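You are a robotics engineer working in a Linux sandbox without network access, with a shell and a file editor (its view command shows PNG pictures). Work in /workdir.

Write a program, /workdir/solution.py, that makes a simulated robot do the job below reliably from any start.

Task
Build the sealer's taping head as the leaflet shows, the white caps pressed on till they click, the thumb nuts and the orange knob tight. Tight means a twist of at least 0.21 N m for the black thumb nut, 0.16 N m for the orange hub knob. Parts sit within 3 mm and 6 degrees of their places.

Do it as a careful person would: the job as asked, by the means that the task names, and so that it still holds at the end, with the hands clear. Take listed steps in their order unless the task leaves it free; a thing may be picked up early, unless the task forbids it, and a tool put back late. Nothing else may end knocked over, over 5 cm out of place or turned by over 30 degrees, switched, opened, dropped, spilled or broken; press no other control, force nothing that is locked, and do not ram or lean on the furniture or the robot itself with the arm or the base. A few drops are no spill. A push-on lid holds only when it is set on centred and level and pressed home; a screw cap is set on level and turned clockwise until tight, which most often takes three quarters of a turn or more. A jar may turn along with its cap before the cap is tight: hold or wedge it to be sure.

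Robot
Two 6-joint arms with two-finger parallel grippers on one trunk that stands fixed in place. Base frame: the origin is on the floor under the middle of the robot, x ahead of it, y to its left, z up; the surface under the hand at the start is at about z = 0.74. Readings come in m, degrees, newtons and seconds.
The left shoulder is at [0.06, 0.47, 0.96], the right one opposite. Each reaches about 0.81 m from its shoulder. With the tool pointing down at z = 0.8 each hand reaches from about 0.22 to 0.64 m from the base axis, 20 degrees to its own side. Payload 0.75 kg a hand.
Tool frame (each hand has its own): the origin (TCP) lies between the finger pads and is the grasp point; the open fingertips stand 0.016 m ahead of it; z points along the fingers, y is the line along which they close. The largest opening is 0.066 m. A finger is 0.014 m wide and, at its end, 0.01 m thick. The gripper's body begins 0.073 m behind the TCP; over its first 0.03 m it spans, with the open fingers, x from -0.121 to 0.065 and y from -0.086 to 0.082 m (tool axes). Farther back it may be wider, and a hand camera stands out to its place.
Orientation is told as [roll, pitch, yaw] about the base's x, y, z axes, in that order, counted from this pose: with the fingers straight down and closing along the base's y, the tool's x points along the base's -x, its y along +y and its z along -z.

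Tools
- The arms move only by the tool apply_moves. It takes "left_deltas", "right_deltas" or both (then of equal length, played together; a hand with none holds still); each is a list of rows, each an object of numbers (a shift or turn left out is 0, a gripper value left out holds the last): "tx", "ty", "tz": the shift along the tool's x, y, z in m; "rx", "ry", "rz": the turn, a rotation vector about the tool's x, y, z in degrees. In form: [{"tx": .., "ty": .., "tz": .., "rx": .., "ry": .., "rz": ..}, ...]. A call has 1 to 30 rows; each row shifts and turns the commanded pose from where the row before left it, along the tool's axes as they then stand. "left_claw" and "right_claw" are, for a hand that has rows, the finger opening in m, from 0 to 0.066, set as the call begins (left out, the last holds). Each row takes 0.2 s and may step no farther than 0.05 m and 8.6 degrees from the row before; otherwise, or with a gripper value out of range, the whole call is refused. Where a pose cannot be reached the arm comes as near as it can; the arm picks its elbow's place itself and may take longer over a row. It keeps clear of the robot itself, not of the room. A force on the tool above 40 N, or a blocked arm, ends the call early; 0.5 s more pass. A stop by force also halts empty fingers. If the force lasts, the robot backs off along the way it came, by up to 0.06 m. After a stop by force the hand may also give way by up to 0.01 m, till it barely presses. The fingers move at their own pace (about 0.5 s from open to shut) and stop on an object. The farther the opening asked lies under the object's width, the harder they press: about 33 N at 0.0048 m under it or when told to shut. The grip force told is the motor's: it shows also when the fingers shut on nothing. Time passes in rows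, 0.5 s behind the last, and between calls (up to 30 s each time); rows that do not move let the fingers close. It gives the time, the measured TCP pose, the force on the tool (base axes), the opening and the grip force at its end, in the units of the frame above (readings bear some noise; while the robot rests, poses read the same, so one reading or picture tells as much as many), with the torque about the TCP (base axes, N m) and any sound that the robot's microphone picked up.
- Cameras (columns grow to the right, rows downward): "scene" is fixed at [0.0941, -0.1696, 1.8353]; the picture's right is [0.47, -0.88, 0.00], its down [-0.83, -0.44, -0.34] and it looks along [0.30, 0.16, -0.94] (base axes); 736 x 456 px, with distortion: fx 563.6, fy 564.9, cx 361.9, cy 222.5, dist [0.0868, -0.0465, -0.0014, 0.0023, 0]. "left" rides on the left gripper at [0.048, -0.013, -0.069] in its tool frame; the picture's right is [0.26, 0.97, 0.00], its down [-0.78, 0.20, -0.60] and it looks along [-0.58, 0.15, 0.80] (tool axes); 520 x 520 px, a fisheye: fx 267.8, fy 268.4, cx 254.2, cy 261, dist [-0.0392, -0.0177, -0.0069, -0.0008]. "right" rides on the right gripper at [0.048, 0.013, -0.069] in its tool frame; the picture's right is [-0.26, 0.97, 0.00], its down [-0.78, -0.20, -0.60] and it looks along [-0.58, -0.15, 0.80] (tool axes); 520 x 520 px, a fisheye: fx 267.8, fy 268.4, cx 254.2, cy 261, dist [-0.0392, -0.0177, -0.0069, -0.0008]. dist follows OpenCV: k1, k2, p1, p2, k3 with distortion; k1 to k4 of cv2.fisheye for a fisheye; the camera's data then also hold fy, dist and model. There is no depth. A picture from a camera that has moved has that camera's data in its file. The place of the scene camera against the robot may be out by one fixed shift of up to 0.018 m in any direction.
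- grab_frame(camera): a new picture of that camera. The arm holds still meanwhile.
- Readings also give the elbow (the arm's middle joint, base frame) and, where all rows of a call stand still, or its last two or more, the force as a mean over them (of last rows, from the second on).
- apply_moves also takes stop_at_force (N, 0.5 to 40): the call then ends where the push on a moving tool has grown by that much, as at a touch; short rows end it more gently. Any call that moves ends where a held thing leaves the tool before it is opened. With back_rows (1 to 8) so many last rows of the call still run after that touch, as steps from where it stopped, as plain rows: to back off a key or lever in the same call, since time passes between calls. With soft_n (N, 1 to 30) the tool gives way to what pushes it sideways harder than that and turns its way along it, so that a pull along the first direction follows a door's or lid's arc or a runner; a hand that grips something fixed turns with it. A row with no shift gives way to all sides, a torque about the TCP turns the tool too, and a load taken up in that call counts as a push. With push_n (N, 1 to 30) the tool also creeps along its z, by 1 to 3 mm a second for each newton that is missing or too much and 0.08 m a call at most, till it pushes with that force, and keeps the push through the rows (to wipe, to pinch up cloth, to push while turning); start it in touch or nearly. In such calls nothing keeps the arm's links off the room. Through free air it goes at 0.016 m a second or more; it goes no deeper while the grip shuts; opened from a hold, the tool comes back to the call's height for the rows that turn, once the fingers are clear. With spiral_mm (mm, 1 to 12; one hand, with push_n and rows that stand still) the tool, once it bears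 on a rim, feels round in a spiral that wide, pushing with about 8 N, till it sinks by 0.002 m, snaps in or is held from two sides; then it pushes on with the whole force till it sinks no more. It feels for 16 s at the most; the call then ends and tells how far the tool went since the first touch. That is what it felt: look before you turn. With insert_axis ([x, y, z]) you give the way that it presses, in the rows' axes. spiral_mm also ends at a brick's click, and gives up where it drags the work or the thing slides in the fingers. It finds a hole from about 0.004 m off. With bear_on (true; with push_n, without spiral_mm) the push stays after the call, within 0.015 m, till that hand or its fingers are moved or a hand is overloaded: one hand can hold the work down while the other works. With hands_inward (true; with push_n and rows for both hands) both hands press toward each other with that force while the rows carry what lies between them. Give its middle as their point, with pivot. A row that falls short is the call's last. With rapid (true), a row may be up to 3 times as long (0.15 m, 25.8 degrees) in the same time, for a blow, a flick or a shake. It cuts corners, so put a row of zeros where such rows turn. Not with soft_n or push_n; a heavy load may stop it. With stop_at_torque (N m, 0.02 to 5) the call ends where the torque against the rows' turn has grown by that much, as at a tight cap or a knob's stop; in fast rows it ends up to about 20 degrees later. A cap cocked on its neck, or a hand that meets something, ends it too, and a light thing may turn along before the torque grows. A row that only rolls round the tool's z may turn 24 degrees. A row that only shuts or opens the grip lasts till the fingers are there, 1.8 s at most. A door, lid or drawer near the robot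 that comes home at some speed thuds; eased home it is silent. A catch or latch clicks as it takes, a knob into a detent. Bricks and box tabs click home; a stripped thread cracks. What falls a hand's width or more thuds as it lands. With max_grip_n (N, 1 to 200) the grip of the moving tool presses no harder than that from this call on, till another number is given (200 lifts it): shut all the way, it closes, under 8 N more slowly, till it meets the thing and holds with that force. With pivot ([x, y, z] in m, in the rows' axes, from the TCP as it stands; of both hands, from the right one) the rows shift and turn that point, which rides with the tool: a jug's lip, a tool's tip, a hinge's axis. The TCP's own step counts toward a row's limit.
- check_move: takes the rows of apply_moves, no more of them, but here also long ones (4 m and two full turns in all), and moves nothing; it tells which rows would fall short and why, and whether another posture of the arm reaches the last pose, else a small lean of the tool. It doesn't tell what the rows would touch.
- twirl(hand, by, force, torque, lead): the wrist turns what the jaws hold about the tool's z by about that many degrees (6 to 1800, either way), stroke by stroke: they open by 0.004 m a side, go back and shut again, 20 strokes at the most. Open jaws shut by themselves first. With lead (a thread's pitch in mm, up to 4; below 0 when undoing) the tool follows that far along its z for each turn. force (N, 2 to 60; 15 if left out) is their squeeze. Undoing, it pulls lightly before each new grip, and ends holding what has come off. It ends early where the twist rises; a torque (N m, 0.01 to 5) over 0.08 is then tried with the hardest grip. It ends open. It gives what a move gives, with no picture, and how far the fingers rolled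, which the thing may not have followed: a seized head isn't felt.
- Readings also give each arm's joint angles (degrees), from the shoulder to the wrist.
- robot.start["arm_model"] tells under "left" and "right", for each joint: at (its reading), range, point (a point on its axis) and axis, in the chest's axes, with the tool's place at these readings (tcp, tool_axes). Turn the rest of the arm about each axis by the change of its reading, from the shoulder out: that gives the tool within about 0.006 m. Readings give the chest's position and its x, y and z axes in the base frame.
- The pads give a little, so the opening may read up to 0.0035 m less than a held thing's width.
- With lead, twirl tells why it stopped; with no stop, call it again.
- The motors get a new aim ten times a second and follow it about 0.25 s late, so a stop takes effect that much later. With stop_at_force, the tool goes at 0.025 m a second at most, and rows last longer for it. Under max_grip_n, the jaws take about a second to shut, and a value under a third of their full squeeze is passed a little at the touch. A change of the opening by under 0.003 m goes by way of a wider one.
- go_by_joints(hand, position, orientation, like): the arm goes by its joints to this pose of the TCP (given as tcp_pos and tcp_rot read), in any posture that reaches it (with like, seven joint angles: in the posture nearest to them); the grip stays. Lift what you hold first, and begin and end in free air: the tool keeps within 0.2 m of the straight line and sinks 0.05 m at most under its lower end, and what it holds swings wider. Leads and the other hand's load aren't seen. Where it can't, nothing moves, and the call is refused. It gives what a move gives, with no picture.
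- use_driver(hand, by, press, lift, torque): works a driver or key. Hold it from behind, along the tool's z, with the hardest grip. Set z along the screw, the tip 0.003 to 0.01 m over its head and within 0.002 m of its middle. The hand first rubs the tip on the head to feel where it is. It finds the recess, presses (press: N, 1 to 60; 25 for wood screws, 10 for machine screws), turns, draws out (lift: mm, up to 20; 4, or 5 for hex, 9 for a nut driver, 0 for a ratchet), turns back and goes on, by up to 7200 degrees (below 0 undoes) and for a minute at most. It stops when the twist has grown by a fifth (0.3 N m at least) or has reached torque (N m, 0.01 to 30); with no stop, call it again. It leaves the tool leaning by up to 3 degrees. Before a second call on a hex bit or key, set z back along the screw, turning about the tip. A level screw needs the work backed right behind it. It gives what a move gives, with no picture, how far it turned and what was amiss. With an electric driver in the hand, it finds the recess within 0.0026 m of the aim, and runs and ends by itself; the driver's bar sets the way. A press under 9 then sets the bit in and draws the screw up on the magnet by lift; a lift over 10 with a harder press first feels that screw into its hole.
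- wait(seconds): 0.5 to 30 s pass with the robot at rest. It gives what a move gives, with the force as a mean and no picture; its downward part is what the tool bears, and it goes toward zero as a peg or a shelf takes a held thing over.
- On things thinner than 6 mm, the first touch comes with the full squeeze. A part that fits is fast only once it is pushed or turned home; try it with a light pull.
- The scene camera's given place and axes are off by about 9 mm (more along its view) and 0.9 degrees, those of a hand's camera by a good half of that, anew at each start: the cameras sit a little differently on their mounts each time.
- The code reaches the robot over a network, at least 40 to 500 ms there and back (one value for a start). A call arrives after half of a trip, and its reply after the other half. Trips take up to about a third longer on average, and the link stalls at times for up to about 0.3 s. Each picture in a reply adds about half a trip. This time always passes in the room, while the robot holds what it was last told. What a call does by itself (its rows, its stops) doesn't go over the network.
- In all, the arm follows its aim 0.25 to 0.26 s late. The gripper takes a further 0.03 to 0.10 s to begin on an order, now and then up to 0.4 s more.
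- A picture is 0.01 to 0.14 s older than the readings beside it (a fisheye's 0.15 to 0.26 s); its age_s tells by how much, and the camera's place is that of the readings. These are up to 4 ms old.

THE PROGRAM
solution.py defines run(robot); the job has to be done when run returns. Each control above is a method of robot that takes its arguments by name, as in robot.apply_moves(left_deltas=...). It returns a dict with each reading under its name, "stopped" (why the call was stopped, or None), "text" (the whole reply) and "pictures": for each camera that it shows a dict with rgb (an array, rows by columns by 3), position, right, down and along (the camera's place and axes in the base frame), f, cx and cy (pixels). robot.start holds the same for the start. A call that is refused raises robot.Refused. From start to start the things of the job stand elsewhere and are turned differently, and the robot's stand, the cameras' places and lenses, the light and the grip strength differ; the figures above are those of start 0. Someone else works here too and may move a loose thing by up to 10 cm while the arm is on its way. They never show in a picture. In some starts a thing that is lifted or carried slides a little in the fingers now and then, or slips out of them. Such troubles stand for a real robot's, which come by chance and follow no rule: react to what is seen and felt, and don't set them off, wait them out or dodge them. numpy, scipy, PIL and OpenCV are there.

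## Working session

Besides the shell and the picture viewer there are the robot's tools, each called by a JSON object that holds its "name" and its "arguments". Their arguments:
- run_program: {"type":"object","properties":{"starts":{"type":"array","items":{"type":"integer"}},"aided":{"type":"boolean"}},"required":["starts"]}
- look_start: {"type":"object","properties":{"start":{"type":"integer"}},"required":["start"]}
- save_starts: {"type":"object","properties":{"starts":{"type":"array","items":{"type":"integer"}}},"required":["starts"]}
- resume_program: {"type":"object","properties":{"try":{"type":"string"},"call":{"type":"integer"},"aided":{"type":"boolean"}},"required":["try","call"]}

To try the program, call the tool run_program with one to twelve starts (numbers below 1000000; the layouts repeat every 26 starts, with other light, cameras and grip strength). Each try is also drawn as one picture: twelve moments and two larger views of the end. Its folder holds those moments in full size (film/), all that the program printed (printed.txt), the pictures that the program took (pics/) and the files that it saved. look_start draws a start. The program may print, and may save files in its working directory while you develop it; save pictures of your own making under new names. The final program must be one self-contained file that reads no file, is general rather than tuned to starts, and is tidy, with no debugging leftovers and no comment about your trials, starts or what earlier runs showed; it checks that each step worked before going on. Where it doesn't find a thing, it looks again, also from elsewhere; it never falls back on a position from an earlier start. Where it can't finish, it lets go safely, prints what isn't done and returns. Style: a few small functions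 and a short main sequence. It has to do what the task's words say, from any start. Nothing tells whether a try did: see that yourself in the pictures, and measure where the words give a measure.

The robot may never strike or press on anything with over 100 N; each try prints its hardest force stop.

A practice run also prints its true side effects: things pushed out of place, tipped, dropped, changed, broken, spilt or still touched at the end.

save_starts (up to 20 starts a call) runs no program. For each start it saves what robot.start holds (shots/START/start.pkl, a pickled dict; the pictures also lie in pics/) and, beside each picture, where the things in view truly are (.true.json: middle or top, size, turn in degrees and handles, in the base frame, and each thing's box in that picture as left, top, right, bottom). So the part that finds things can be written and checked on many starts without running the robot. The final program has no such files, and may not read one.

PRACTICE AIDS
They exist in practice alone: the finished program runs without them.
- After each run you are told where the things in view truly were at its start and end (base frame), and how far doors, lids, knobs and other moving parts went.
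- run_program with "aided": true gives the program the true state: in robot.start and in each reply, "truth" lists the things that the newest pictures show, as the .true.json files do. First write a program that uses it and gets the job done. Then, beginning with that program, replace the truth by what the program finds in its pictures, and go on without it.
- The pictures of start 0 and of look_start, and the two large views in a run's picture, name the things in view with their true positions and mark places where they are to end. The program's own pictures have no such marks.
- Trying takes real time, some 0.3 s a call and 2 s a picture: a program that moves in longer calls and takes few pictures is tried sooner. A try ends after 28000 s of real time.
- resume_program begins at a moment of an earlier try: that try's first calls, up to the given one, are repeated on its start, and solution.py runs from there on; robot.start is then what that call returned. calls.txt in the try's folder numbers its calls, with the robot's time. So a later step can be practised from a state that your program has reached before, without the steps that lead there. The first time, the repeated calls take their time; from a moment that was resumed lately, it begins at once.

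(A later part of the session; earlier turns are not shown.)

{"name": "run_program", "arguments": {"starts": [5,6,13,14,16,17,18,19,20,21,22,24]}}

```text
start 5: the program ran to its end; ended at 109 s after 78 calls; force stops 0; side effects: none; picture: runs/009_start5/film.png
truly, at the start (base frame, m): black swing arm middle [0.438, 0.219, 0.773], turned 175.0 degrees; red rubber roller middle [0.465, -0.472, 0.775], turned -47.0 degrees; blue swing arm middle [0.312, 0.21, 0.773], turned -76.0 degrees; black rubber roller middle [0.377, -0.558, 0.765], turned 174.0 degrees; link bar middle [0.499, 0.294, 0.76], turned 16.0 degrees; white guide roller middle [0.324, -0.169, 0.767], turned -156.0 degrees; knurled brass roller middle [0.698, -0.347, 0.767], turned 68.0 degrees; white guide roller middle [0.625, -0.431, 0.777], turned -26.0 degrees; spacer tube middle [0.398, -0.458, 0.78], turned -7.0 degrees; spacer tube middle [0.318, -0.417, 0.78], turned 49.0 degrees; spacer tube middle [0.515, -0.567, 0.77], turned -69.0 degrees; yellow cover plate middle [0.494, 0.42, 0.773], turned 12.0 degrees; tape hub middle [0.54, -0.188, 0.773], turned -121.0 degrees; small tape roll middle [0.595, 0.076, 0.764], turned -58.0 degrees; axle cap middle [0.313, 0.013, 0.747], turned 102.0 degrees; axle cap middle [0.367, -0.247, 0.747], turned 131.0 degrees
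truly, at the end (base frame, m): black swing arm middle [0.438, 0.219, 0.773], turned 175.0 degrees; red rubber roller middle [0.465, -0.472, 0.775], turned -47.0 degrees; blue swing arm middle [0.312, 0.21, 0.773], turned -76.0 degrees; black rubber roller middle [0.377, -0.558, 0.765], turned 174.0 degrees; link bar middle [0.499, 0.294, 0.76], turned 16.0 degrees; white guide roller middle [0.324, -0.169, 0.767], turned -156.0 degrees; knurled brass roller middle [0.698, -0.347, 0.767], turned 68.0 degrees; white guide roller middle [0.625, -0.431, 0.777], turned -26.0 degrees; spacer tube middle [0.398, -0.458, 0.78], turned -7.0 degrees; spacer tube middle [0.318, -0.417, 0.78], turned 49.0 degrees; spacer tube middle [0.515, -0.567, 0.77], turned -69.0 degrees; yellow cover plate middle [0.494, 0.42, 0.773], turned 12.0 degrees; tape hub middle [0.54, -0.188, 0.773], turned -121.0 degrees; small tape roll middle [0.595, 0.076, 0.764], turned -58.0 degrees; axle cap middle [0.313, 0.013, 0.747], turned 102.0 degrees; axle cap middle [0.367, -0.247, 0.747], turned 131.0 degrees
time: 2.2
left_tcp_pos: [0.3016, 0.5593, 1.0146]
left_tcp_rot: [-0.4, 1.5, 0.0]
left_force: [8.6, 2.4, 2.6]
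left_torque: [-0.17, 0.3, 0.02]
left_finger_gap: 0.066
left_finger_force: 0.1
left_joint angles: [-20.2, -17.4, 0.0, 117.0, -0.1, 82.0, -20.2]
left_elbow: [0.0263, 0.4557, 1.2611]
right_tcp_po
time: 4.5
left_tcp_pos: [0.3009, 0.5599, 1.0133]
left_tcp_rot: [-0.4, 1.5, 0.0]
left_force: [7.4, 2.4, 2.2]
left_torque: [-0.1, 0.23, 0.03]
left_finger_gap: 0.066
left_finger_force: 0.0
left_joint angles: [-20.4, -17.5, 0.0, 117.2, -0.1, 81.8, -20.4]
left_elbow: [0.0287, 0.4591, 1.2642]
right_tcp_po

start 6: the program ran to its end; ended at 121 s after 78 calls; force stops 0; side effects: none; picture: runs/009_start6/film.png
truly, at the start (base frame, m): black swing arm middle [0.496, 0.213, 0.773], turned 9.0 degrees; red rubber roller middle [0.436, -0.319, 0.775], turned 176.0 degrees; blue swing arm middle [0.66, 0.256, 0.773], turned 19.0 degrees; black rubber roller middle [0.44, -0.218, 0.77], turned 47.0 degrees; link bar middle [0.439, 0.337, 0.76], turned -9.0 degrees; white guide roller middle [0.775, -0.345, 0.767], turned -24.0 degrees; knurled brass roller middle [0.381, -0.119, 0.767], turned 83.0 degrees; white guide roller middle [0.448, -0.517, 0.767], turned 175.0 degrees; spacer tube middle [0.487, -0.33, 0.78], turned -9.0 degrees; spacer tube middle [0.489, -0.424, 0.78], turned 174.0 degrees; spacer tube middle [0.787, -0.277, 0.77], turned 89.0 degrees; yellow cover plate middle [0.46, 0.489, 0.773], turned 161.0 degrees; tape hub middle [0.631, -0.1, 0.773], turned 22.0 degrees; small tape roll middle [0.656, 0.127, 0.764], turned 3.0 degrees; axle cap middle [0.382, -0.49, 0.747], turned -60.0 degrees; axle cap middle [0.599, -0.504, 0.747], turned -167.0 degrees
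truly, at the end (base frame, m): black swing arm middle [0.496, 0.213, 0.773], turned 9.0 degrees; red rubber roller middle [0.436, -0.319, 0.775], turned 176.0 degrees; blue swing arm middle [0.66, 0.256, 0.773], turned 19.0 degrees; black rubber roller middle [0.44, -0.218, 0.77], turned 47.0 degrees; link bar middle [0.439, 0.337, 0.76], turned -9.0 degrees; white guide roller middle [0.775, -0.345, 0.767], turned -24.0 degrees; knurled brass roller middle [0.381, -0.119, 0.767], turned 83.0 degrees; white guide roller middle [0.448, -0.517, 0.767], turned 175.0 degrees; spacer tube middle [0.487, -0.33, 0.78], turned -9.0 degrees; spacer tube middle [0.787, -0.277, 0.77], turned 89.0 degrees; yellow cover plate middle [0.46, 0.489, 0.773], turned 161.0 degrees; tape hub middle [0.631, -0.1, 0.773], turned 22.0 degrees; small tape roll middle [0.656, 0.127, 0.764], turned 3.0 degrees; axle cap middle [0.382, -0.49, 0.747], turned -60.0 degrees; axle cap middle [0.599, -0.504, 0.747], turned -167.0 degrees; black thumb nut middle [0.702, -0.284, 0.748], turned -163.0 degrees
time: 2.3
left_tcp_pos: [0.3019, 0.5592, 1.0148]
left_tcp_rot: [-0.5, 1.3, 0.1]
left_force: [8.3, 1.8, 1.4]
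left_torque: [-0.1, 0.25, 0.04]
left_finger_gap: 0.0662
left_finger_force: 0.1
left_joint angles: [-20.2, -17.4, 0.0, 116.9, 0.0, 81.9, -20.2]
left_elbow: [0.0305, 0.4607, 1.2648]
right_tcp_po
time: 4.4
left_tcp_pos: [0.3014, 0.5598, 1.014]
left_tcp_rot: [-0.5, 1.3, 0.1]
left_force: [7.2, 1.0, 2.1]
left_torque: [-0.07, 0.19, 0.03]
left_finger_gap: 0.0662
left_finger_force: 0.1
left_joint angles: [-20.4, -17.5, 0.0, 117.1, 0.0, 81.8, -20.4]
left_elbow: [0.028, 0.4582, 1.2645]
right_tcp_pos

start 13: the program ran to its end; ended at 129 s after 78 calls; force stops 0; side effects: none; picture: runs/009_start13/film.png
truly, at the start (base frame, m): black swing arm middle [0.482, 0.171, 0.773], turned -16.0 degrees; red rubber roller middle [0.449, -0.537, 0.765], turned 108.0 degrees; blue swing arm middle [0.341, 0.06, 0.773], turned 54.0 degrees; black rubber roller middle [0.447, -0.451, 0.775], turned 58.0 degrees; link bar middle [0.446, 0.276, 0.76], turned -9.0 degrees; white guide roller middle [0.37, -0.433, 0.777], turned 166.0 degrees; knurled brass roller middle [0.35, -0.535, 0.767], turned 142.0 degrees; white guide roller middle [0.578, -0.511, 0.751], turned 179.0 degrees; spacer tube middle [0.284, -0.41, 0.77], turned 39.0 degrees; spacer tube middle [0.422, -0.354, 0.78], turned -78.0 degrees; spacer tube middle [0.727, -0.388, 0.77], turned -80.0 degrees; yellow cover plate middle [0.528, 0.437, 0.77], turned -5.0 degrees; tape hub middle [0.578, -0.172, 0.773], turned -89.0 degrees; small tape roll middle [0.585, 0.044, 0.764], turned 86.0 degrees; axle cap middle [0.311, -0.075, 0.747], turned -108.0 degrees; axle cap middle [0.485, -0.372, 0.757], turned -136.0 degrees
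truly, at the end (base frame, m): black swing arm middle [0.482, 0.171, 0.773], turned -16.0 degrees; red rubber roller middle [0.449, -0.537, 0.765], turned 108.0 degrees; blue swing arm middle [0.341, 0.06, 0.773], turned 54.0 degrees; black rubber roller middle [0.447, -0.451, 0.775], turned 58.0 degrees; link bar middle [0.446, 0.276, 0.76], turned -9.0 degrees; white guide roller middle [0.37, -0.433, 0.777], turned 166.0 degrees; knurled brass roller middle [0.35, -0.535, 0.767], turned 142.0 degrees; white guide roller middle [0.578, -0.511, 0.751], turned 179.0 degrees; spacer tube middle [0.284, -0.41, 0.77], turned 39.0 degrees; spacer tube middle [0.422, -0.354, 0.78], turned -78.0 degrees; spacer tube middle [0.727, -0.388, 0.77], turned -80.0 degrees; yellow cover plate middle [0.528, 0.437, 0.77], turned -5.0 degrees; tape hub middle [0.578, -0.172, 0.773], turned -89.0 degrees; small tape roll middle [0.585, 0.044, 0.764], turned 86.0 degrees; axle cap middle [0.311, -0.075, 0.747], turned -108.0 degrees; axle cap middle [0.485, -0.372, 0.757], turned -136.0 degrees
time: 2.5
left_tcp_pos: [0.3013, 0.5591, 1.0135]
left_tcp_rot: [-0.7, 1.4, 0.1]
left_force: [9.8, 2.1, 3.6]
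left_torque: [-0.17, 0.26, 0.03]
left_finger_gap: 0.0659
left_finger_force: 0.0
left_joint angles: [-20.4, -17.4, 0.0, 117.1, 0.2, 81.8, -20.4]
left_elbow: [0.0268, 0.4579, 1.2659]
right_tcp_p
time: 4.8
left_tcp_pos: [0.3007, 0.5591, 1.0129]
left_tcp_rot: [-0.7, 1.4, 0.1]
left_force: [8.9, 3.5, 2.6]
left_torque: [-0.15, 0.24, 0.04]
left_finger_gap: 0.0659
left_finger_force: 0.1
left_joint angles: [-20.5, -17.5, 0.0, 117.3, 0.2, 81.8, -20.4]
left_elbow: [0.03, 0.4578, 1.2607]
right_tcp_pos

start 14: the program ran to its end; ended at 121 s after 78 calls; force stops 0; side effects: none; picture: runs/009_start14/film.png
truly, at the start (base frame, m): black swing arm middle [0.296, 0.122, 0.773], turned -74.0 degrees; red rubber roller middle [0.734, -0.344, 0.765], turned 112.0 degrees; blue swing arm middle [0.494, 0.216, 0.773], turned 15.0 degrees; black rubber roller middle [0.517, -0.487, 0.765], turned -85.0 degrees; link bar middle [0.549, 0.315, 0.76], turned 0.0 degrees; white guide roller middle [0.626, -0.28, 0.767], turned -176.0 degrees; knurled brass roller middle [0.281, -0.028, 0.767], turned 9.0 degrees; white guide roller middle [0.355, -0.203, 0.767], turned 26.0 degrees; spacer tube middle [0.289, -0.465, 0.77], turned 26.0 degrees; spacer tube middle [0.626, -0.377, 0.747], turned -92.0 degrees; spacer tube middle [0.601, -0.156, 0.77], turned 124.0 degrees; yellow cover plate middle [0.601, 0.474, 0.772], turned -157.0 degrees; tape hub middle [0.505, -0.126, 0.773], turned -105.0 degrees; small tape roll middle [0.541, 0.056, 0.764], turned -93.0 degrees; axle cap middle [0.277, -0.208, 0.747], turned -72.0 degrees; axle cap middle [0.302, -0.109, 0.747], turned -123.0 degrees
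truly, at the end (base frame, m): black swing arm middle [0.296, 0.122, 0.773], turned -74.0 degrees; red rubber roller middle [0.734, -0.344, 0.765], turned 112.0 degrees; blue swing arm middle [0.494, 0.216, 0.773], turned 15.0 degrees; black rubber roller middle [0.517, -0.487, 0.765], turned -85.0 degrees; link bar middle [0.549, 0.315, 0.76], turned 0.0 degrees; white guide roller middle [0.626, -0.28, 0.767], turned -176.0 degrees; knurled brass roller middle [0.281, -0.028, 0.767], turned 9.0 degrees; white guide roller middle [0.355, -0.203, 0.767], turned 26.0 degrees; spacer tube middle [0.289, -0.465, 0.77], turned 26.0 degrees; spacer tube middle [0.626, -0.377, 0.747], turned -92.0 degrees; spacer tube middle [0.601, -0.156, 0.77], turned 124.0 degrees; yellow cover plate middle [0.601, 0.474, 0.772], turned -157.0 degrees; tape hub middle [0.505, -0.126, 0.773], turned -105.0 degrees; small tape roll middle [0.541, 0.056, 0.764], turned -93.0 degrees; axle cap middle [0.277, -0.208, 0.747], turned -72.0 degrees; axle cap middle [0.302, -0.109, 0.747], turned -123.0 degrees
time: 2.4
left_tcp_pos: [0.302, 0.5592, 1.015]
left_tcp_rot: [-0.4, 1.0, 0.1]
left_force: [8.9, 1.6, 2.9]
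left_torque: [-0.12, 0.19, 0.0]
left_finger_gap: 0.066
left_finger_force: 0.1
left_joint angles: [-20.3, -17.7, 0.0, 117.1, 0.1, 81.7, -20.3]
left_elbow: [0.0298, 0.4598, 1.2653]
right_tcp_pos: 
time: 4.5
left_tcp_pos: [0.3014, 0.5596, 1.0147]
left_tcp_rot: [-0.4, 1.0, 0.2]
left_force: [8.1, 2.0, 3.2]
left_torque: [-0.12, 0.21, 0.07]
left_finger_gap: 0.066
left_finger_force: 0.0
left_joint angles: [-20.4, -17.7, 0.0, 117.2, 0.1, 81.6, -20.3]
left_elbow: [0.0281, 0.4611, 1.2622]
right_tcp_po

start 16: the program ran to its end; ended at 111 s after 78 calls; force stops 0; side effects: none; picture: runs/009_start16/film.png
truly, at the start (base frame, m): black swing arm middle [0.384, 0.225, 0.773], turned 171.0 degrees; red rubber roller middle [0.369, -0.509, 0.765], turned -57.0 degrees; blue swing arm middle [0.566, 0.238, 0.773], turned 10.0 degrees; black rubber roller middle [0.63, -0.478, 0.765], turned -161.0 degrees; link bar middle [0.382, 0.311, 0.76], turned -11.0 degrees; white guide roller middle [0.277, -0.259, 0.777], turned 84.0 degrees; knurled brass roller middle [0.28, -0.142, 0.767], turned 15.0 degrees; white guide roller middle [0.265, -0.314, 0.777], turned 119.0 degrees; spacer tube middle [0.387, -0.206, 0.758], turned 1.0 degrees; spacer tube middle [0.552, -0.183, 0.77], turned 116.0 degrees; spacer tube middle [0.463, -0.117, 0.77], turned 21.0 degrees; yellow cover plate middle [0.405, 0.497, 0.769], turned 8.0 degrees; tape hub middle [0.555, -0.092, 0.773], turned -58.0 degrees; small tape roll middle [0.537, 0.099, 0.764], turned 137.0 degrees; axle cap middle [0.504, -0.286, 0.757], turned -178.0 degrees; axle cap middle [0.261, -0.046, 0.747], turned 113.0 degrees
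truly, at the end (base frame, m): black swing arm middle [0.384, 0.225, 0.773], turned 171.0 degrees; red rubber roller middle [0.369, -0.509, 0.765], turned -57.0 degrees; blue swing arm middle [0.566, 0.238, 0.773], turned 10.0 degrees; black rubber roller middle [0.63, -0.478, 0.765], turned -161.0 degrees; link bar middle [0.382, 0.311, 0.76], turned -11.0 degrees; white guide roller middle [0.277, -0.259, 0.777], turned 84.0 degrees; knurled brass roller middle [0.28, -0.142, 0.767], turned 15.0 degrees; white guide roller middle [0.265, -0.314, 0.777], turned 119.0 degrees; spacer tube middle [0.387, -0.206, 0.758], turned 1.0 degrees; spacer tube middle [0.552, -0.183, 0.77], turned 116.0 degrees; spacer tube middle [0.463, -0.117, 0.77], turned 21.0 degrees; yellow cover plate middle [0.405, 0.497, 0.769], turned 8.0 degrees; tape hub middle [0.555, -0.092, 0.773], turned -58.0 degrees; small tape roll middle [0.537, 0.099, 0.764], turned 137.0 degrees; axle cap middle [0.261, -0.046, 0.747], turned 113.0 degrees; black thumb nut middle [0.403, -0.337, 0.758], turned -39.0 degrees
time: 2.3
left_tcp_pos: [0.3013, 0.5593, 1.0136]
left_tcp_rot: [-0.6, 1.3, 0.0]
left_force: [8.6, 2.8, 3.3]
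left_torque: [-0.1, 0.13, 0.04]
left_finger_gap: 0.0656
left_finger_force: 0.0
left_joint angles: [-20.4, -17.4, 0.0, 117.2, 0.1, 81.8, -20.5]
left_elbow: [0.0284, 0.4587, 1.2664]
right_tcp_po
time: 4.5
left_tcp_pos: [0.3008, 0.5595, 1.0134]
left_tcp_rot: [-0.6, 1.4, 0.0]
left_force: [8.3, 2.7, 2.4]
left_torque: [-0.11, 0.19, 0.03]
left_finger_gap: 0.0656
left_finger_force: 0.0
left_joint angles: [-20.5, -17.5, 0.0, 117.3, 0.1, 81.8, -20.5]
left_elbow: [0.0284, 0.4587, 1.2664]
right_tcp_p

start 17: the program ran to its end; ended at 117 s after 78 calls; force stops 0; side effects: none; picture: runs/009_start17/film.png
truly, at the start (base frame, m): black swing arm middle [0.353, 0.176, 0.773], turned 25.0 degrees; red rubber roller middle [0.544, -0.31, 0.775], turned 94.0 degrees; blue swing arm middle [0.53, 0.147, 0.773], turned -52.0 degrees; black rubber roller middle [0.619, -0.555, 0.765], turned -150.0 degrees; link bar middle [0.533, 0.282, 0.76], turned -19.0 degrees; white guide roller middle [0.528, -0.212, 0.751], turned -108.0 degrees; knurled brass roller middle [0.331, -0.121, 0.767], turned 17.0 degrees; white guide roller middle [0.502, -0.247, 0.751], turned -174.0 degrees; spacer tube middle [0.386, -0.383, 0.78], turned 173.0 degrees; spacer tube middle [0.755, -0.431, 0.77], turned 6.0 degrees; spacer tube middle [0.387, -0.21, 0.782], turned 30.0 degrees; yellow cover plate middle [0.624, 0.425, 0.772], turned -43.0 degrees; tape hub middle [0.599, -0.143, 0.773], turned -92.0 degrees; small tape roll middle [0.579, 0.008, 0.764], turned -101.0 degrees; axle cap middle [0.408, -0.433, 0.757], turned 179.0 degrees; axle cap middle [0.436, -0.554, 0.747], turned -3.0 degrees
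truly, at the end (base frame, m): black swing arm middle [0.353, 0.176, 0.773], turned 25.0 degrees; red rubber roller middle [0.544, -0.31, 0.775], turned 94.0 degrees; blue swing arm middle [0.53, 0.147, 0.773], turned -52.0 degrees; black rubber roller middle [0.619, -0.555, 0.765], turned -150.0 degrees; link bar middle [0.533, 0.282, 0.76], turned -19.0 degrees; white guide roller middle [0.528, -0.212, 0.751], turned -108.0 degrees; knurled brass roller middle [0.331, -0.121, 0.767], turned 17.0 degrees; white guide roller middle [0.502, -0.247, 0.751], turned -174.0 degrees; spacer tube middle [0.386, -0.383, 0.78], turned 173.0 degrees; spacer tube middle [0.755, -0.431, 0.77], turned 6.0 degrees; spacer tube middle [0.387, -0.21, 0.782], turned 30.0 degrees; yellow cover plate middle [0.624, 0.425, 0.772], turned -43.0 degrees; tape hub middle [0.599, -0.143, 0.773], turned -92.0 degrees; small tape roll middle [0.579, 0.008, 0.764], turned -101.0 degrees; axle cap middle [0.408, -0.433, 0.757], turned 179.0 degrees; axle cap middle [0.436, -0.554, 0.747], turned -3.0 degrees
time: 2.2
left_tcp_pos: [0.3015, 0.5596, 1.0135]
left_tcp_rot: [-0.6, 1.4, 0.0]
left_force: [8.5, 2.6, 3.2]
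left_torque: [-0.05, 0.24, 0.03]
left_finger_gap: 0.0659
left_finger_force: 0.0
left_joint angles: [-20.4, -17.3, 0.0, 117.1, 0.1, 81.8, -20.5]
left_elbow: [0.0275, 0.4592, 1.2649]
right_tcp_p
time: 4.5
left_tcp_pos: [0.3011, 0.5598, 1.0135]
left_tcp_rot: [-0.6, 1.4, 0.0]
left_force: [7.1, 2.8, 1.5]
left_torque: [0.0, 0.05, 0.01]
left_finger_gap: 0.0659
left_finger_force: 0.0
left_joint angles: [-20.5, -17.4, 0.0, 117.2, 0.1, 81.8, -20.5]
left_elbow: [0.0275, 0.4594, 1.2677]
right_tcp_pos

start 18: the program ran to its end; ended at 144 s after 78 calls; force stops 0; side effects: none; picture: runs/009_start18/film.png
truly, at the start (base frame, m): black swing arm middle [0.31, 0.107, 0.773], turned 76.0 degrees; red rubber roller middle [0.324, -0.155, 0.765], turned -33.0 degrees; blue swing arm middle [0.607, 0.146, 0.773], turned -173.0 degrees; black rubber roller middle [0.516, -0.395, 0.775], turned -69.0 degrees; link bar middle [0.557, 0.236, 0.76], turned 9.0 degrees; white guide roller middle [0.664, -0.165, 0.767], turned -171.0 degrees; knurled brass roller middle [0.59, -0.568, 0.767], turned -134.0 degrees; white guide roller middle [0.539, -0.242, 0.751], turned 3.0 degrees; spacer tube middle [0.664, -0.118, 0.77], turned -43.0 degrees; spacer tube middle [0.285, -0.278, 0.77], turned -109.0 degrees; spacer tube middle [0.672, -0.207, 0.77], turned -180.0 degrees; yellow cover plate middle [0.502, 0.364, 0.773], turned -177.0 degrees; tape hub middle [0.57, -0.165, 0.773], turned 148.0 degrees; small tape roll middle [0.588, 0.026, 0.764], turned -122.0 degrees; axle cap middle [0.529, -0.528, 0.747], turned 65.0 degrees; axle cap middle [0.506, -0.321, 0.757], turned -132.0 degrees
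truly, at the end (base frame, m): black swing arm middle [0.31, 0.107, 0.773], turned 76.0 degrees; red rubber roller middle [0.324, -0.155, 0.765], turned -33.0 degrees; blue swing arm middle [0.607, 0.146, 0.773], turned -173.0 degrees; black rubber roller middle [0.516, -0.395, 0.775], turned -69.0 degrees; link bar middle [0.557, 0.236, 0.76], turned 9.0 degrees; white guide roller middle [0.664, -0.165, 0.767], turned -171.0 degrees; knurled brass roller middle [0.59, -0.568, 0.767], turned -134.0 degrees; white guide roller middle [0.539, -0.242, 0.751], turned 3.0 degrees; spacer tube middle [0.664, -0.118, 0.77], turned -43.0 degrees; spacer tube middle [0.285, -0.278, 0.77], turned -109.0 degrees; spacer tube middle [0.672, -0.207, 0.77], turned -180.0 degrees; yellow cover plate middle [0.502, 0.364, 0.773], turned -177.0 degrees; tape hub middle [0.57, -0.165, 0.773], turned 148.0 degrees; small tape roll middle [0.588, 0.026, 0.764], turned -122.0 degrees; axle cap middle [0.529, -0.528, 0.747], turned 65.0 degrees; axle cap middle [0.506, -0.321, 0.757], turned -132.0 degrees
time: 2.5
left_tcp_pos: [0.3019, 0.5598, 1.0141]
left_tcp_rot: [-0.6, 1.5, -0.1]
left_force: [9.8, 3.2, 3.8]
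left_torque: [-0.06, 0.23, 0.03]
left_finger_gap: 0.066
left_finger_force: 0.0
left_joint angles: [-20.4, -17.3, 0.0, 116.9, 0.0, 82.0, -20.5]
left_elbow: [0.0284, 0.4611, 1.2638]
right_tcp_p
time: 4.8
left_tcp_pos: [0.3011, 0.5605, 1.0138]
left_tcp_rot: [-0.6, 1.5, 0.0]
left_force: [8.2, 2.6, 1.7]
left_torque: [-0.05, 0.18, -0.01]
left_finger_gap: 0.066
left_finger_force: 0.1
left_joint angles: [-20.6, -17.4, 0.0, 117.1, 0.0, 81.9, -20.6]
left_elbow: [0.0274, 0.4591, 1.2645]
right_tcp_p

start 19: the program ran to its end; ended at 118 s after 78 calls; force stops 0; side effects: none; picture: runs/009_start19/film.png
truly, at the start (base frame, m): black swing arm middle [0.371, 0.153, 0.773], turned 10.0 degrees; red rubber roller middle [0.771, -0.435, 0.765], turned -154.0 degrees; blue swing arm middle [0.58, 0.185, 0.773], turned -5.0 degrees; black rubber roller middle [0.406, -0.458, 0.775], turned 174.0 degrees; link bar middle [0.465, 0.281, 0.76], turned 18.0 degrees; white guide roller middle [0.356, -0.112, 0.767], turned 127.0 degrees; knurled brass roller middle [0.684, -0.317, 0.754], turned -93.0 degrees; white guide roller middle [0.645, -0.534, 0.767], turned -95.0 degrees; spacer tube middle [0.331, -0.508, 0.747], turned 16.0 degrees; spacer tube middle [0.585, -0.516, 0.77], turned -135.0 degrees; spacer tube middle [0.469, -0.508, 0.747], turned -2.0 degrees; yellow cover plate middle [0.438, 0.435, 0.773], turned -138.0 degrees; tape hub middle [0.614, -0.168, 0.773], turned -173.0 degrees; small tape roll middle [0.595, 0.069, 0.764], turned 63.0 degrees; axle cap middle [0.637, -0.359, 0.757], turned -89.0 degrees; axle cap middle [0.356, -0.253, 0.747], turned -31.0 degrees
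truly, at the end (base frame, m): black swing arm middle [0.371, 0.153, 0.773], turned 10.0 degrees; red rubber roller middle [0.771, -0.435, 0.765], turned -154.0 degrees; blue swing arm middle [0.58, 0.185, 0.773], turned -5.0 degrees; black rubber roller middle [0.406, -0.458, 0.775], turned 174.0 degrees; link bar middle [0.465, 0.281, 0.76], turned 18.0 degrees; white guide roller middle [0.356, -0.112, 0.767], turned 127.0 degrees; knurled brass roller middle [0.684, -0.317, 0.754], turned -93.0 degrees; white guide roller middle [0.645, -0.534, 0.767], turned -95.0 degrees; spacer tube middle [0.331, -0.508, 0.747], turned 16.0 degrees; spacer tube middle [0.585, -0.516, 0.77], turned -135.0 degrees; spacer tube middle [0.469, -0.508, 0.747], turned -2.0 degrees; yellow cover plate middle [0.438, 0.435, 0.773], turned -138.0 degrees; tape hub middle [0.614, -0.168, 0.773], turned -173.0 degrees; small tape roll middle [0.595, 0.069, 0.764], turned 63.0 degrees; axle cap middle [0.637, -0.359, 0.757], turned -89.0 degrees; axle cap middle [0.356, -0.253, 0.747], turned -31.0 degrees
time: 2.4
left_tcp_pos: [0.3011, 0.5595, 1.0148]
left_tcp_rot: [-0.4, 1.2, 0.0]
left_force: [8.6, 2.6, 4.0]
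left_torque: [-0.11, 0.25, 0.02]
left_finger_gap: 0.066
left_finger_force: 0.1
left_joint angles: [-20.3, -17.6, 0.0, 117.1, -0.1, 81.8, -20.4]
left_elbow: [0.0274, 0.4576, 1.263]
right_tcp_po
time: 4.6
left_tcp_pos: [0.3006, 0.5597, 1.0145]
left_tcp_rot: [-0.4, 1.2, 0.0]
left_force: [8.2, 2.5, 3.7]
left_torque: [-0.11, 0.23, 0.01]
left_finger_gap: 0.066
left_finger_force: 0.0
left_joint angles: [-20.4, -17.7, 0.0, 117.3, -0.1, 81.8, -20.4]
left_elbow: [0.0274, 0.4576, 1.263]
right_tcp_po

start 20: the program ran to its end; ended at 112 s after 78 calls; force stops 0; side effects: none; picture: runs/009_start20/film.png
truly, at the start (base frame, m): black swing arm middle [0.406, 0.21, 0.773], turned -35.0 degrees; red rubber roller middle [0.271, -0.509, 0.765], turned 99.0 degrees; blue swing arm middle [0.266, 0.04, 0.773], turned 108.0 degrees; black rubber roller middle [0.434, -0.524, 0.765], turned 59.0 degrees; link bar middle [0.431, 0.331, 0.76], turned -6.0 degrees; white guide roller middle [0.297, -0.189, 0.751], turned 113.0 degrees; knurled brass roller middle [0.304, -0.077, 0.767], turned 63.0 degrees; white guide roller middle [0.258, -0.448, 0.767], turned -79.0 degrees; spacer tube middle [0.481, -0.166, 0.77], turned 34.0 degrees; spacer tube middle [0.741, -0.305, 0.77], turned 130.0 degrees; spacer tube middle [0.304, -0.451, 0.77], turned 54.0 degrees; yellow cover plate middle [0.407, 0.467, 0.773], turned -14.0 degrees; tape hub middle [0.57, -0.143, 0.773], turned -77.0 degrees; small tape roll middle [0.54, 0.072, 0.764], turned -11.0 degrees; axle cap middle [0.252, -0.184, 0.747], turned 39.0 degrees; axle cap middle [0.448, -0.214, 0.749], turned -159.0 degrees
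truly, at the end (base frame, m): black swing arm middle [0.406, 0.21, 0.773], turned -35.0 degrees; red rubber roller middle [0.271, -0.509, 0.765], turned 99.0 degrees; blue swing arm middle [0.266, 0.04, 0.773], turned 108.0 degrees; black rubber roller middle [0.434, -0.524, 0.765], turned 59.0 degrees; link bar middle [0.431, 0.331, 0.76], turned -6.0 degrees; white guide roller middle [0.297, -0.189, 0.751], turned 113.0 degrees; knurled brass roller middle [0.304, -0.077, 0.767], turned 63.0 degrees; white guide roller middle [0.258, -0.448, 0.767], turned -79.0 degrees; spacer tube middle [0.481, -0.166, 0.77], turned 34.0 degrees; spacer tube middle [0.741, -0.305, 0.77], turned 130.0 degrees; spacer tube middle [0.304, -0.451, 0.77], turned 54.0 degrees; yellow cover plate middle [0.407, 0.467, 0.773], turned -14.0 degrees; tape hub middle [0.57, -0.143, 0.773], turned -77.0 degrees; small tape roll middle [0.54, 0.072, 0.764], turned -11.0 degrees; axle cap middle [0.252, -0.184, 0.747], turned 39.0 degrees; axle cap middle [0.448, -0.214, 0.749], turned -159.0 degrees
time: 1.9
left_tcp_pos: [0.3023, 0.5595, 1.0139]
left_tcp_rot: [-0.6, 1.4, -0.1]
left_force: [8.3, 2.9, 2.4]
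left_torque: [-0.08, 0.06, 0.01]
left_finger_gap: 0.0659
left_finger_force: 0.1
left_joint angles: [-20.3, -17.2, 0.0, 116.9, 0.1, 81.9, -20.5]
left_elbow: [0.028, 0.4582, 1.2632]
right_tcp_p
time: 4.3
left_tcp_pos: [0.3014, 0.5599, 1.0135]
left_tcp_rot: [-0.6, 1.5, 0.0]
left_force: [7.8, 2.6, 0.9]
left_torque: [-0.04, 0.04, 0.01]
left_finger_gap: 0.0659
left_finger_force: 0.2
left_joint angles: [-20.5, -17.3, 0.0, 117.1, 0.1, 81.9, -20.5]
left_elbow: [0.028, 0.4582, 1.2632]
right_tcp_po

start 21: the program ran to its end; ended at 118 s after 78 calls; force stops 0; side effects: none; picture: runs/009_start21/film.png
truly, at the start (base frame, m): black swing arm middle [0.334, 0.019, 0.773], turned 112.0 degrees; red rubber roller middle [0.756, -0.295, 0.765], turned 51.0 degrees; blue swing arm middle [0.549, 0.2, 0.773], turned 145.0 degrees; black rubber roller middle [0.646, -0.201, 0.765], turned 0.0 degrees; link bar middle [0.415, 0.287, 0.76], turned -1.0 degrees; white guide roller middle [0.64, -0.536, 0.767], turned 134.0 degrees; knurled brass roller middle [0.773, -0.414, 0.767], turned 129.0 degrees; white guide roller middle [0.555, -0.509, 0.751], turned 176.0 degrees; spacer tube middle [0.707, -0.233, 0.77], turned -36.0 degrees; spacer tube middle [0.36, -0.12, 0.77], turned 2.0 degrees; spacer tube middle [0.344, -0.515, 0.77], turned -27.0 degrees; yellow cover plate middle [0.416, 0.382, 0.773], turned -1.0 degrees; tape hub middle [0.545, -0.162, 0.773], turned 91.0 degrees; small tape roll middle [0.574, 0.056, 0.764], turned -177.0 degrees; axle cap middle [0.517, -0.361, 0.757], turned 122.0 degrees; axle cap middle [0.321, -0.243, 0.747], turned -116.0 degrees
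truly, at the end (base frame, m): black swing arm middle [0.334, 0.019, 0.773], turned 112.0 degrees; red rubber roller middle [0.756, -0.295, 0.765], turned 51.0 degrees; blue swing arm middle [0.549, 0.2, 0.773], turned 145.0 degrees; black rubber roller middle [0.646, -0.201, 0.765], turned 0.0 degrees; link bar middle [0.415, 0.287, 0.76], turned -1.0 degrees; white guide roller middle [0.64, -0.536, 0.767], turned 134.0 degrees; knurled brass roller middle [0.773, -0.414, 0.767], turned 129.0 degrees; white guide roller middle [0.555, -0.509, 0.751], turned 176.0 degrees; spacer tube middle [0.707, -0.233, 0.77], turned -36.0 degrees; spacer tube middle [0.36, -0.12, 0.77], turned 2.0 degrees; spacer tube middle [0.344, -0.515, 0.77], turned -27.0 degrees; yellow cover plate middle [0.416, 0.382, 0.773], turned -1.0 degrees; tape hub middle [0.545, -0.162, 0.773], turned 91.0 degrees; small tape roll middle [0.574, 0.056, 0.764], turned -177.0 degrees; axle cap middle [0.517, -0.361, 0.757], turned 122.0 degrees; axle cap middle [0.321, -0.243, 0.747], turned -116.0 degrees
time: 2.4
left_tcp_pos: [0.3013, 0.5602, 1.0146]
left_tcp_rot: [-0.5, 1.2, -0.1]
left_force: [9.0, 3.1, 2.4]
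left_torque: [0.01, 0.23, 0.01]
left_finger_gap: 0.0659
left_finger_force: 0.1
left_joint angles: [-20.5, -17.5, 0.0, 117.1, 0.1, 81.8, -20.7]
left_elbow: [0.029, 0.4562, 1.2651]
right_tcp_po
time: 4.5
left_tcp_pos: [0.3009, 0.5602, 1.0142]
left_tcp_rot: [-0.6, 1.2, -0.1]
left_force: [7.0, 2.3, 2.7]
left_torque: [-0.01, 0.25, 0.01]
left_finger_gap: 0.0659
left_finger_force: 0.1
left_joint angles: [-20.6, -17.6, 0.0, 117.2, 0.1, 81.8, -20.8]
left_elbow: [0.029, 0.4562, 1.2651]
right_tcp_p

start 22: the program ran to its end; ended at 145 s after 78 calls; force stops 0; side effects: none; picture: runs/009_start22/film.png
truly, at the start (base frame, m): black swing arm middle [0.382, 0.247, 0.773], turned -148.0 degrees; red rubber roller middle [0.743, -0.315, 0.765], turned 18.0 degrees; blue swing arm middle [0.528, 0.284, 0.773], turned 158.0 degrees; black rubber roller middle [0.443, -0.151, 0.77], turned -60.0 degrees; link bar middle [0.384, 0.353, 0.76], turned -2.0 degrees; white guide roller middle [0.344, -0.256, 0.777], turned -15.0 degrees; knurled brass roller middle [0.639, -0.418, 0.754], turned -177.0 degrees; white guide roller middle [0.414, -0.446, 0.767], turned -14.0 degrees; spacer tube middle [0.639, -0.224, 0.78], turned -70.0 degrees; spacer tube middle [0.318, -0.459, 0.77], turned 79.0 degrees; spacer tube middle [0.763, -0.425, 0.77], turned -128.0 degrees; yellow cover plate middle [0.351, 0.539, 0.77], turned 86.0 degrees; tape hub middle [0.564, -0.084, 0.773], turned 83.0 degrees; small tape roll middle [0.578, 0.152, 0.764], turned 160.0 degrees; axle cap middle [0.286, -0.21, 0.747], turned -74.0 degrees; axle cap middle [0.417, -0.211, 0.757], turned -33.0 degrees
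truly, at the end (base frame, m): black swing arm middle [0.382, 0.247, 0.773], turned -148.0 degrees; red rubber roller middle [0.743, -0.315, 0.765], turned 18.0 degrees; blue swing arm middle [0.528, 0.284, 0.773], turned 158.0 degrees; black rubber roller middle [0.443, -0.151, 0.77], turned -60.0 degrees; link bar middle [0.384, 0.353, 0.76], turned -2.0 degrees; white guide roller middle [0.344, -0.256, 0.777], turned -15.0 degrees; knurled brass roller middle [0.639, -0.418, 0.754], turned -177.0 degrees; white guide roller middle [0.414, -0.446, 0.767], turned -14.0 degrees; spacer tube middle [0.639, -0.224, 0.78], turned -70.0 degrees; spacer tube middle [0.318, -0.459, 0.77], turned 79.0 degrees; spacer tube middle [0.763, -0.425, 0.77], turned -128.0 degrees; yellow cover plate middle [0.351, 0.539, 0.77], turned 86.0 degrees; tape hub middle [0.564, -0.084, 0.773], turned 83.0 degrees; small tape roll middle [0.578, 0.152, 0.764], turned 160.0 degrees; axle cap middle [0.286, -0.21, 0.747], turned -74.0 degrees; axle cap middle [0.417, -0.211, 0.757], turned -33.0 degrees
time: 2.1
left_tcp_pos: [0.3018, 0.5603, 1.0139]
left_tcp_rot: [-0.5, 1.3, 0.1]
left_force: [8.7, 3.1, 4.7]
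left_torque: [0.01, 0.22, 0.0]
left_finger_gap: 0.0658
left_finger_force: 0.1
left_joint angles: [-20.4, -17.4, 0.0, 117.0, 0.0, 81.8, -20.4]
left_elbow: [0.0296, 0.4575, 1.2655]
right_tcp_pos
time: 4.7
left_tcp_pos: [0.3012, 0.5601, 1.0137]
left_tcp_rot: [-0.5, 1.3, 0.1]
left_force: [9.0, 2.8, 2.5]
left_torque: [-0.05, 0.21, 0.0]
left_finger_gap: 0.0658
left_finger_force: 0.1
left_joint angles: [-20.5, -17.5, 0.0, 117.2, 0.0, 81.7, -20.5]
left_elbow: [0.0281, 0.4609, 1.2641]
right_tcp_po

start 24: the program ran to its end; ended at 122 s after 78 calls; force stops 0; side effects: none; picture: runs/009_start24/film.png
truly, at the start (base frame, m): black swing arm middle [0.36, 0.062, 0.773], turned 97.0 degrees; red rubber roller middle [0.663, -0.453, 0.771], turned -90.0 degrees; blue swing arm middle [0.529, 0.164, 0.773], turned -16.0 degrees; black rubber roller middle [0.466, -0.507, 0.765], turned 34.0 degrees; link bar middle [0.47, 0.255, 0.76], turned 0.0 degrees; white guide roller middle [0.48, -0.358, 0.777], turned -4.0 degrees; knurled brass roller middle [0.676, -0.332, 0.767], turned 53.0 degrees; white guide roller middle [0.379, -0.53, 0.767], turned 16.0 degrees; spacer tube middle [0.629, -0.392, 0.78], turned -62.0 degrees; spacer tube middle [0.334, -0.226, 0.77], turned -139.0 degrees; spacer tube middle [0.466, -0.293, 0.78], turned -20.0 degrees; yellow cover plate middle [0.441, 0.424, 0.771], turned -152.0 degrees; tape hub middle [0.607, -0.172, 0.773], turned 154.0 degrees; small tape roll middle [0.58, 0.005, 0.764], turned -48.0 degrees; axle cap middle [0.37, -0.225, 0.747], turned 119.0 degrees; axle cap middle [0.606, -0.473, 0.757], turned -172.0 degrees
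truly, at the end (base frame, m): black swing arm middle [0.36, 0.062, 0.773], turned 97.0 degrees; red rubber roller middle [0.663, -0.453, 0.771], turned -90.0 degrees; blue swing arm middle [0.529, 0.164, 0.773], turned -16.0 degrees; black rubber roller middle [0.466, -0.507, 0.765], turned 34.0 degrees; link bar middle [0.47, 0.255, 0.76], turned 0.0 degrees; white guide roller middle [0.48, -0.358, 0.777], turned -4.0 degrees; knurled brass roller middle [0.676, -0.332, 0.767], turned 53.0 degrees; white guide roller middle [0.379, -0.53, 0.767], turned 16.0 degrees; spacer tube middle [0.629, -0.392, 0.78], turned -62.0 degrees; spacer tube middle [0.334, -0.226, 0.77], turned -139.0 degrees; spacer tube middle [0.466, -0.293, 0.78], turned -20.0 degrees; yellow cover plate middle [0.441, 0.424, 0.771], turned -152.0 degrees; tape hub middle [0.607, -0.172, 0.773], turned 154.0 degrees; small tape roll middle [0.58, 0.005, 0.764], turned -48.0 degrees; axle cap middle [0.37, -0.225, 0.747], turned 119.0 degrees; axle cap middle [0.606, -0.473, 0.757], turned -172.0 degrees
time: 2.3
left_tcp_pos: [0.3015, 0.5592, 1.0147]
left_tcp_rot: [-0.5, 1.3, 0.0]
left_force: [8.7, 2.5, 3.2]
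left_torque: [-0.15, 0.3, 0.02]
left_finger_gap: 0.066
left_finger_force: 0.1
left_joint angles: [-20.3, -17.5, 0.0, 117.0, 0.0, 82.0, -20.3]
left_elbow: [0.0279, 0.4599, 1.2659]
right_tcp_pos
time: 4.1
left_tcp_pos: [0.301, 0.5594, 1.0142]
left_tcp_rot: [-0.5, 1.4, 0.1]
left_force: [7.7, 1.7, 3.0]
left_torque: [-0.09, 0.23, 0.08]
left_finger_gap: 0.066
left_finger_force: 0.2
left_joint angles: [-20.4, -17.5, 0.0, 117.1, 0.0, 81.9, -20.4]
left_elbow: [0.0279, 0.4599, 1.2659]
right_tcp_pos
```

```bash
cd /workdir; ls; wc -l src/*.py; ls runs | tail -20; cat build.py
```

```text
build.py
dev
ex1.py
ex2.py
ex3.py
ex4.py
lib0.py
pics
runs
shots
solution.py
src
start0
tmp
  136 src/a_base.py
   55 src/b_parts.py
  191 src/c_view.py
   60 src/d_hand.py
   53 src/e_kinematics.py
  495 total
006_start8
006_start9
007_start0
007_start2
007_start6
008_start0
008_start2
008_start27
009_start13
009_start14
009_start16
009_start17
009_start18
009_start19
009_start20
009_start21
009_start22
009_start24
009_start5
009_start6
import glob,sys
src=''.join(open(f).read() for f in sorted(glob.glob('/workdir/src/*.py')))
open('/workdir/tmp/sol.py','w').write(src)
if len(sys.argv)>1:
    extra=''.join('\n\n'+open('/workdir/dev/'+a+'.py').read() for a in sys.argv[1:] if a!='final')
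    open('/workdir/solution.py','w').write(src+extra)
```

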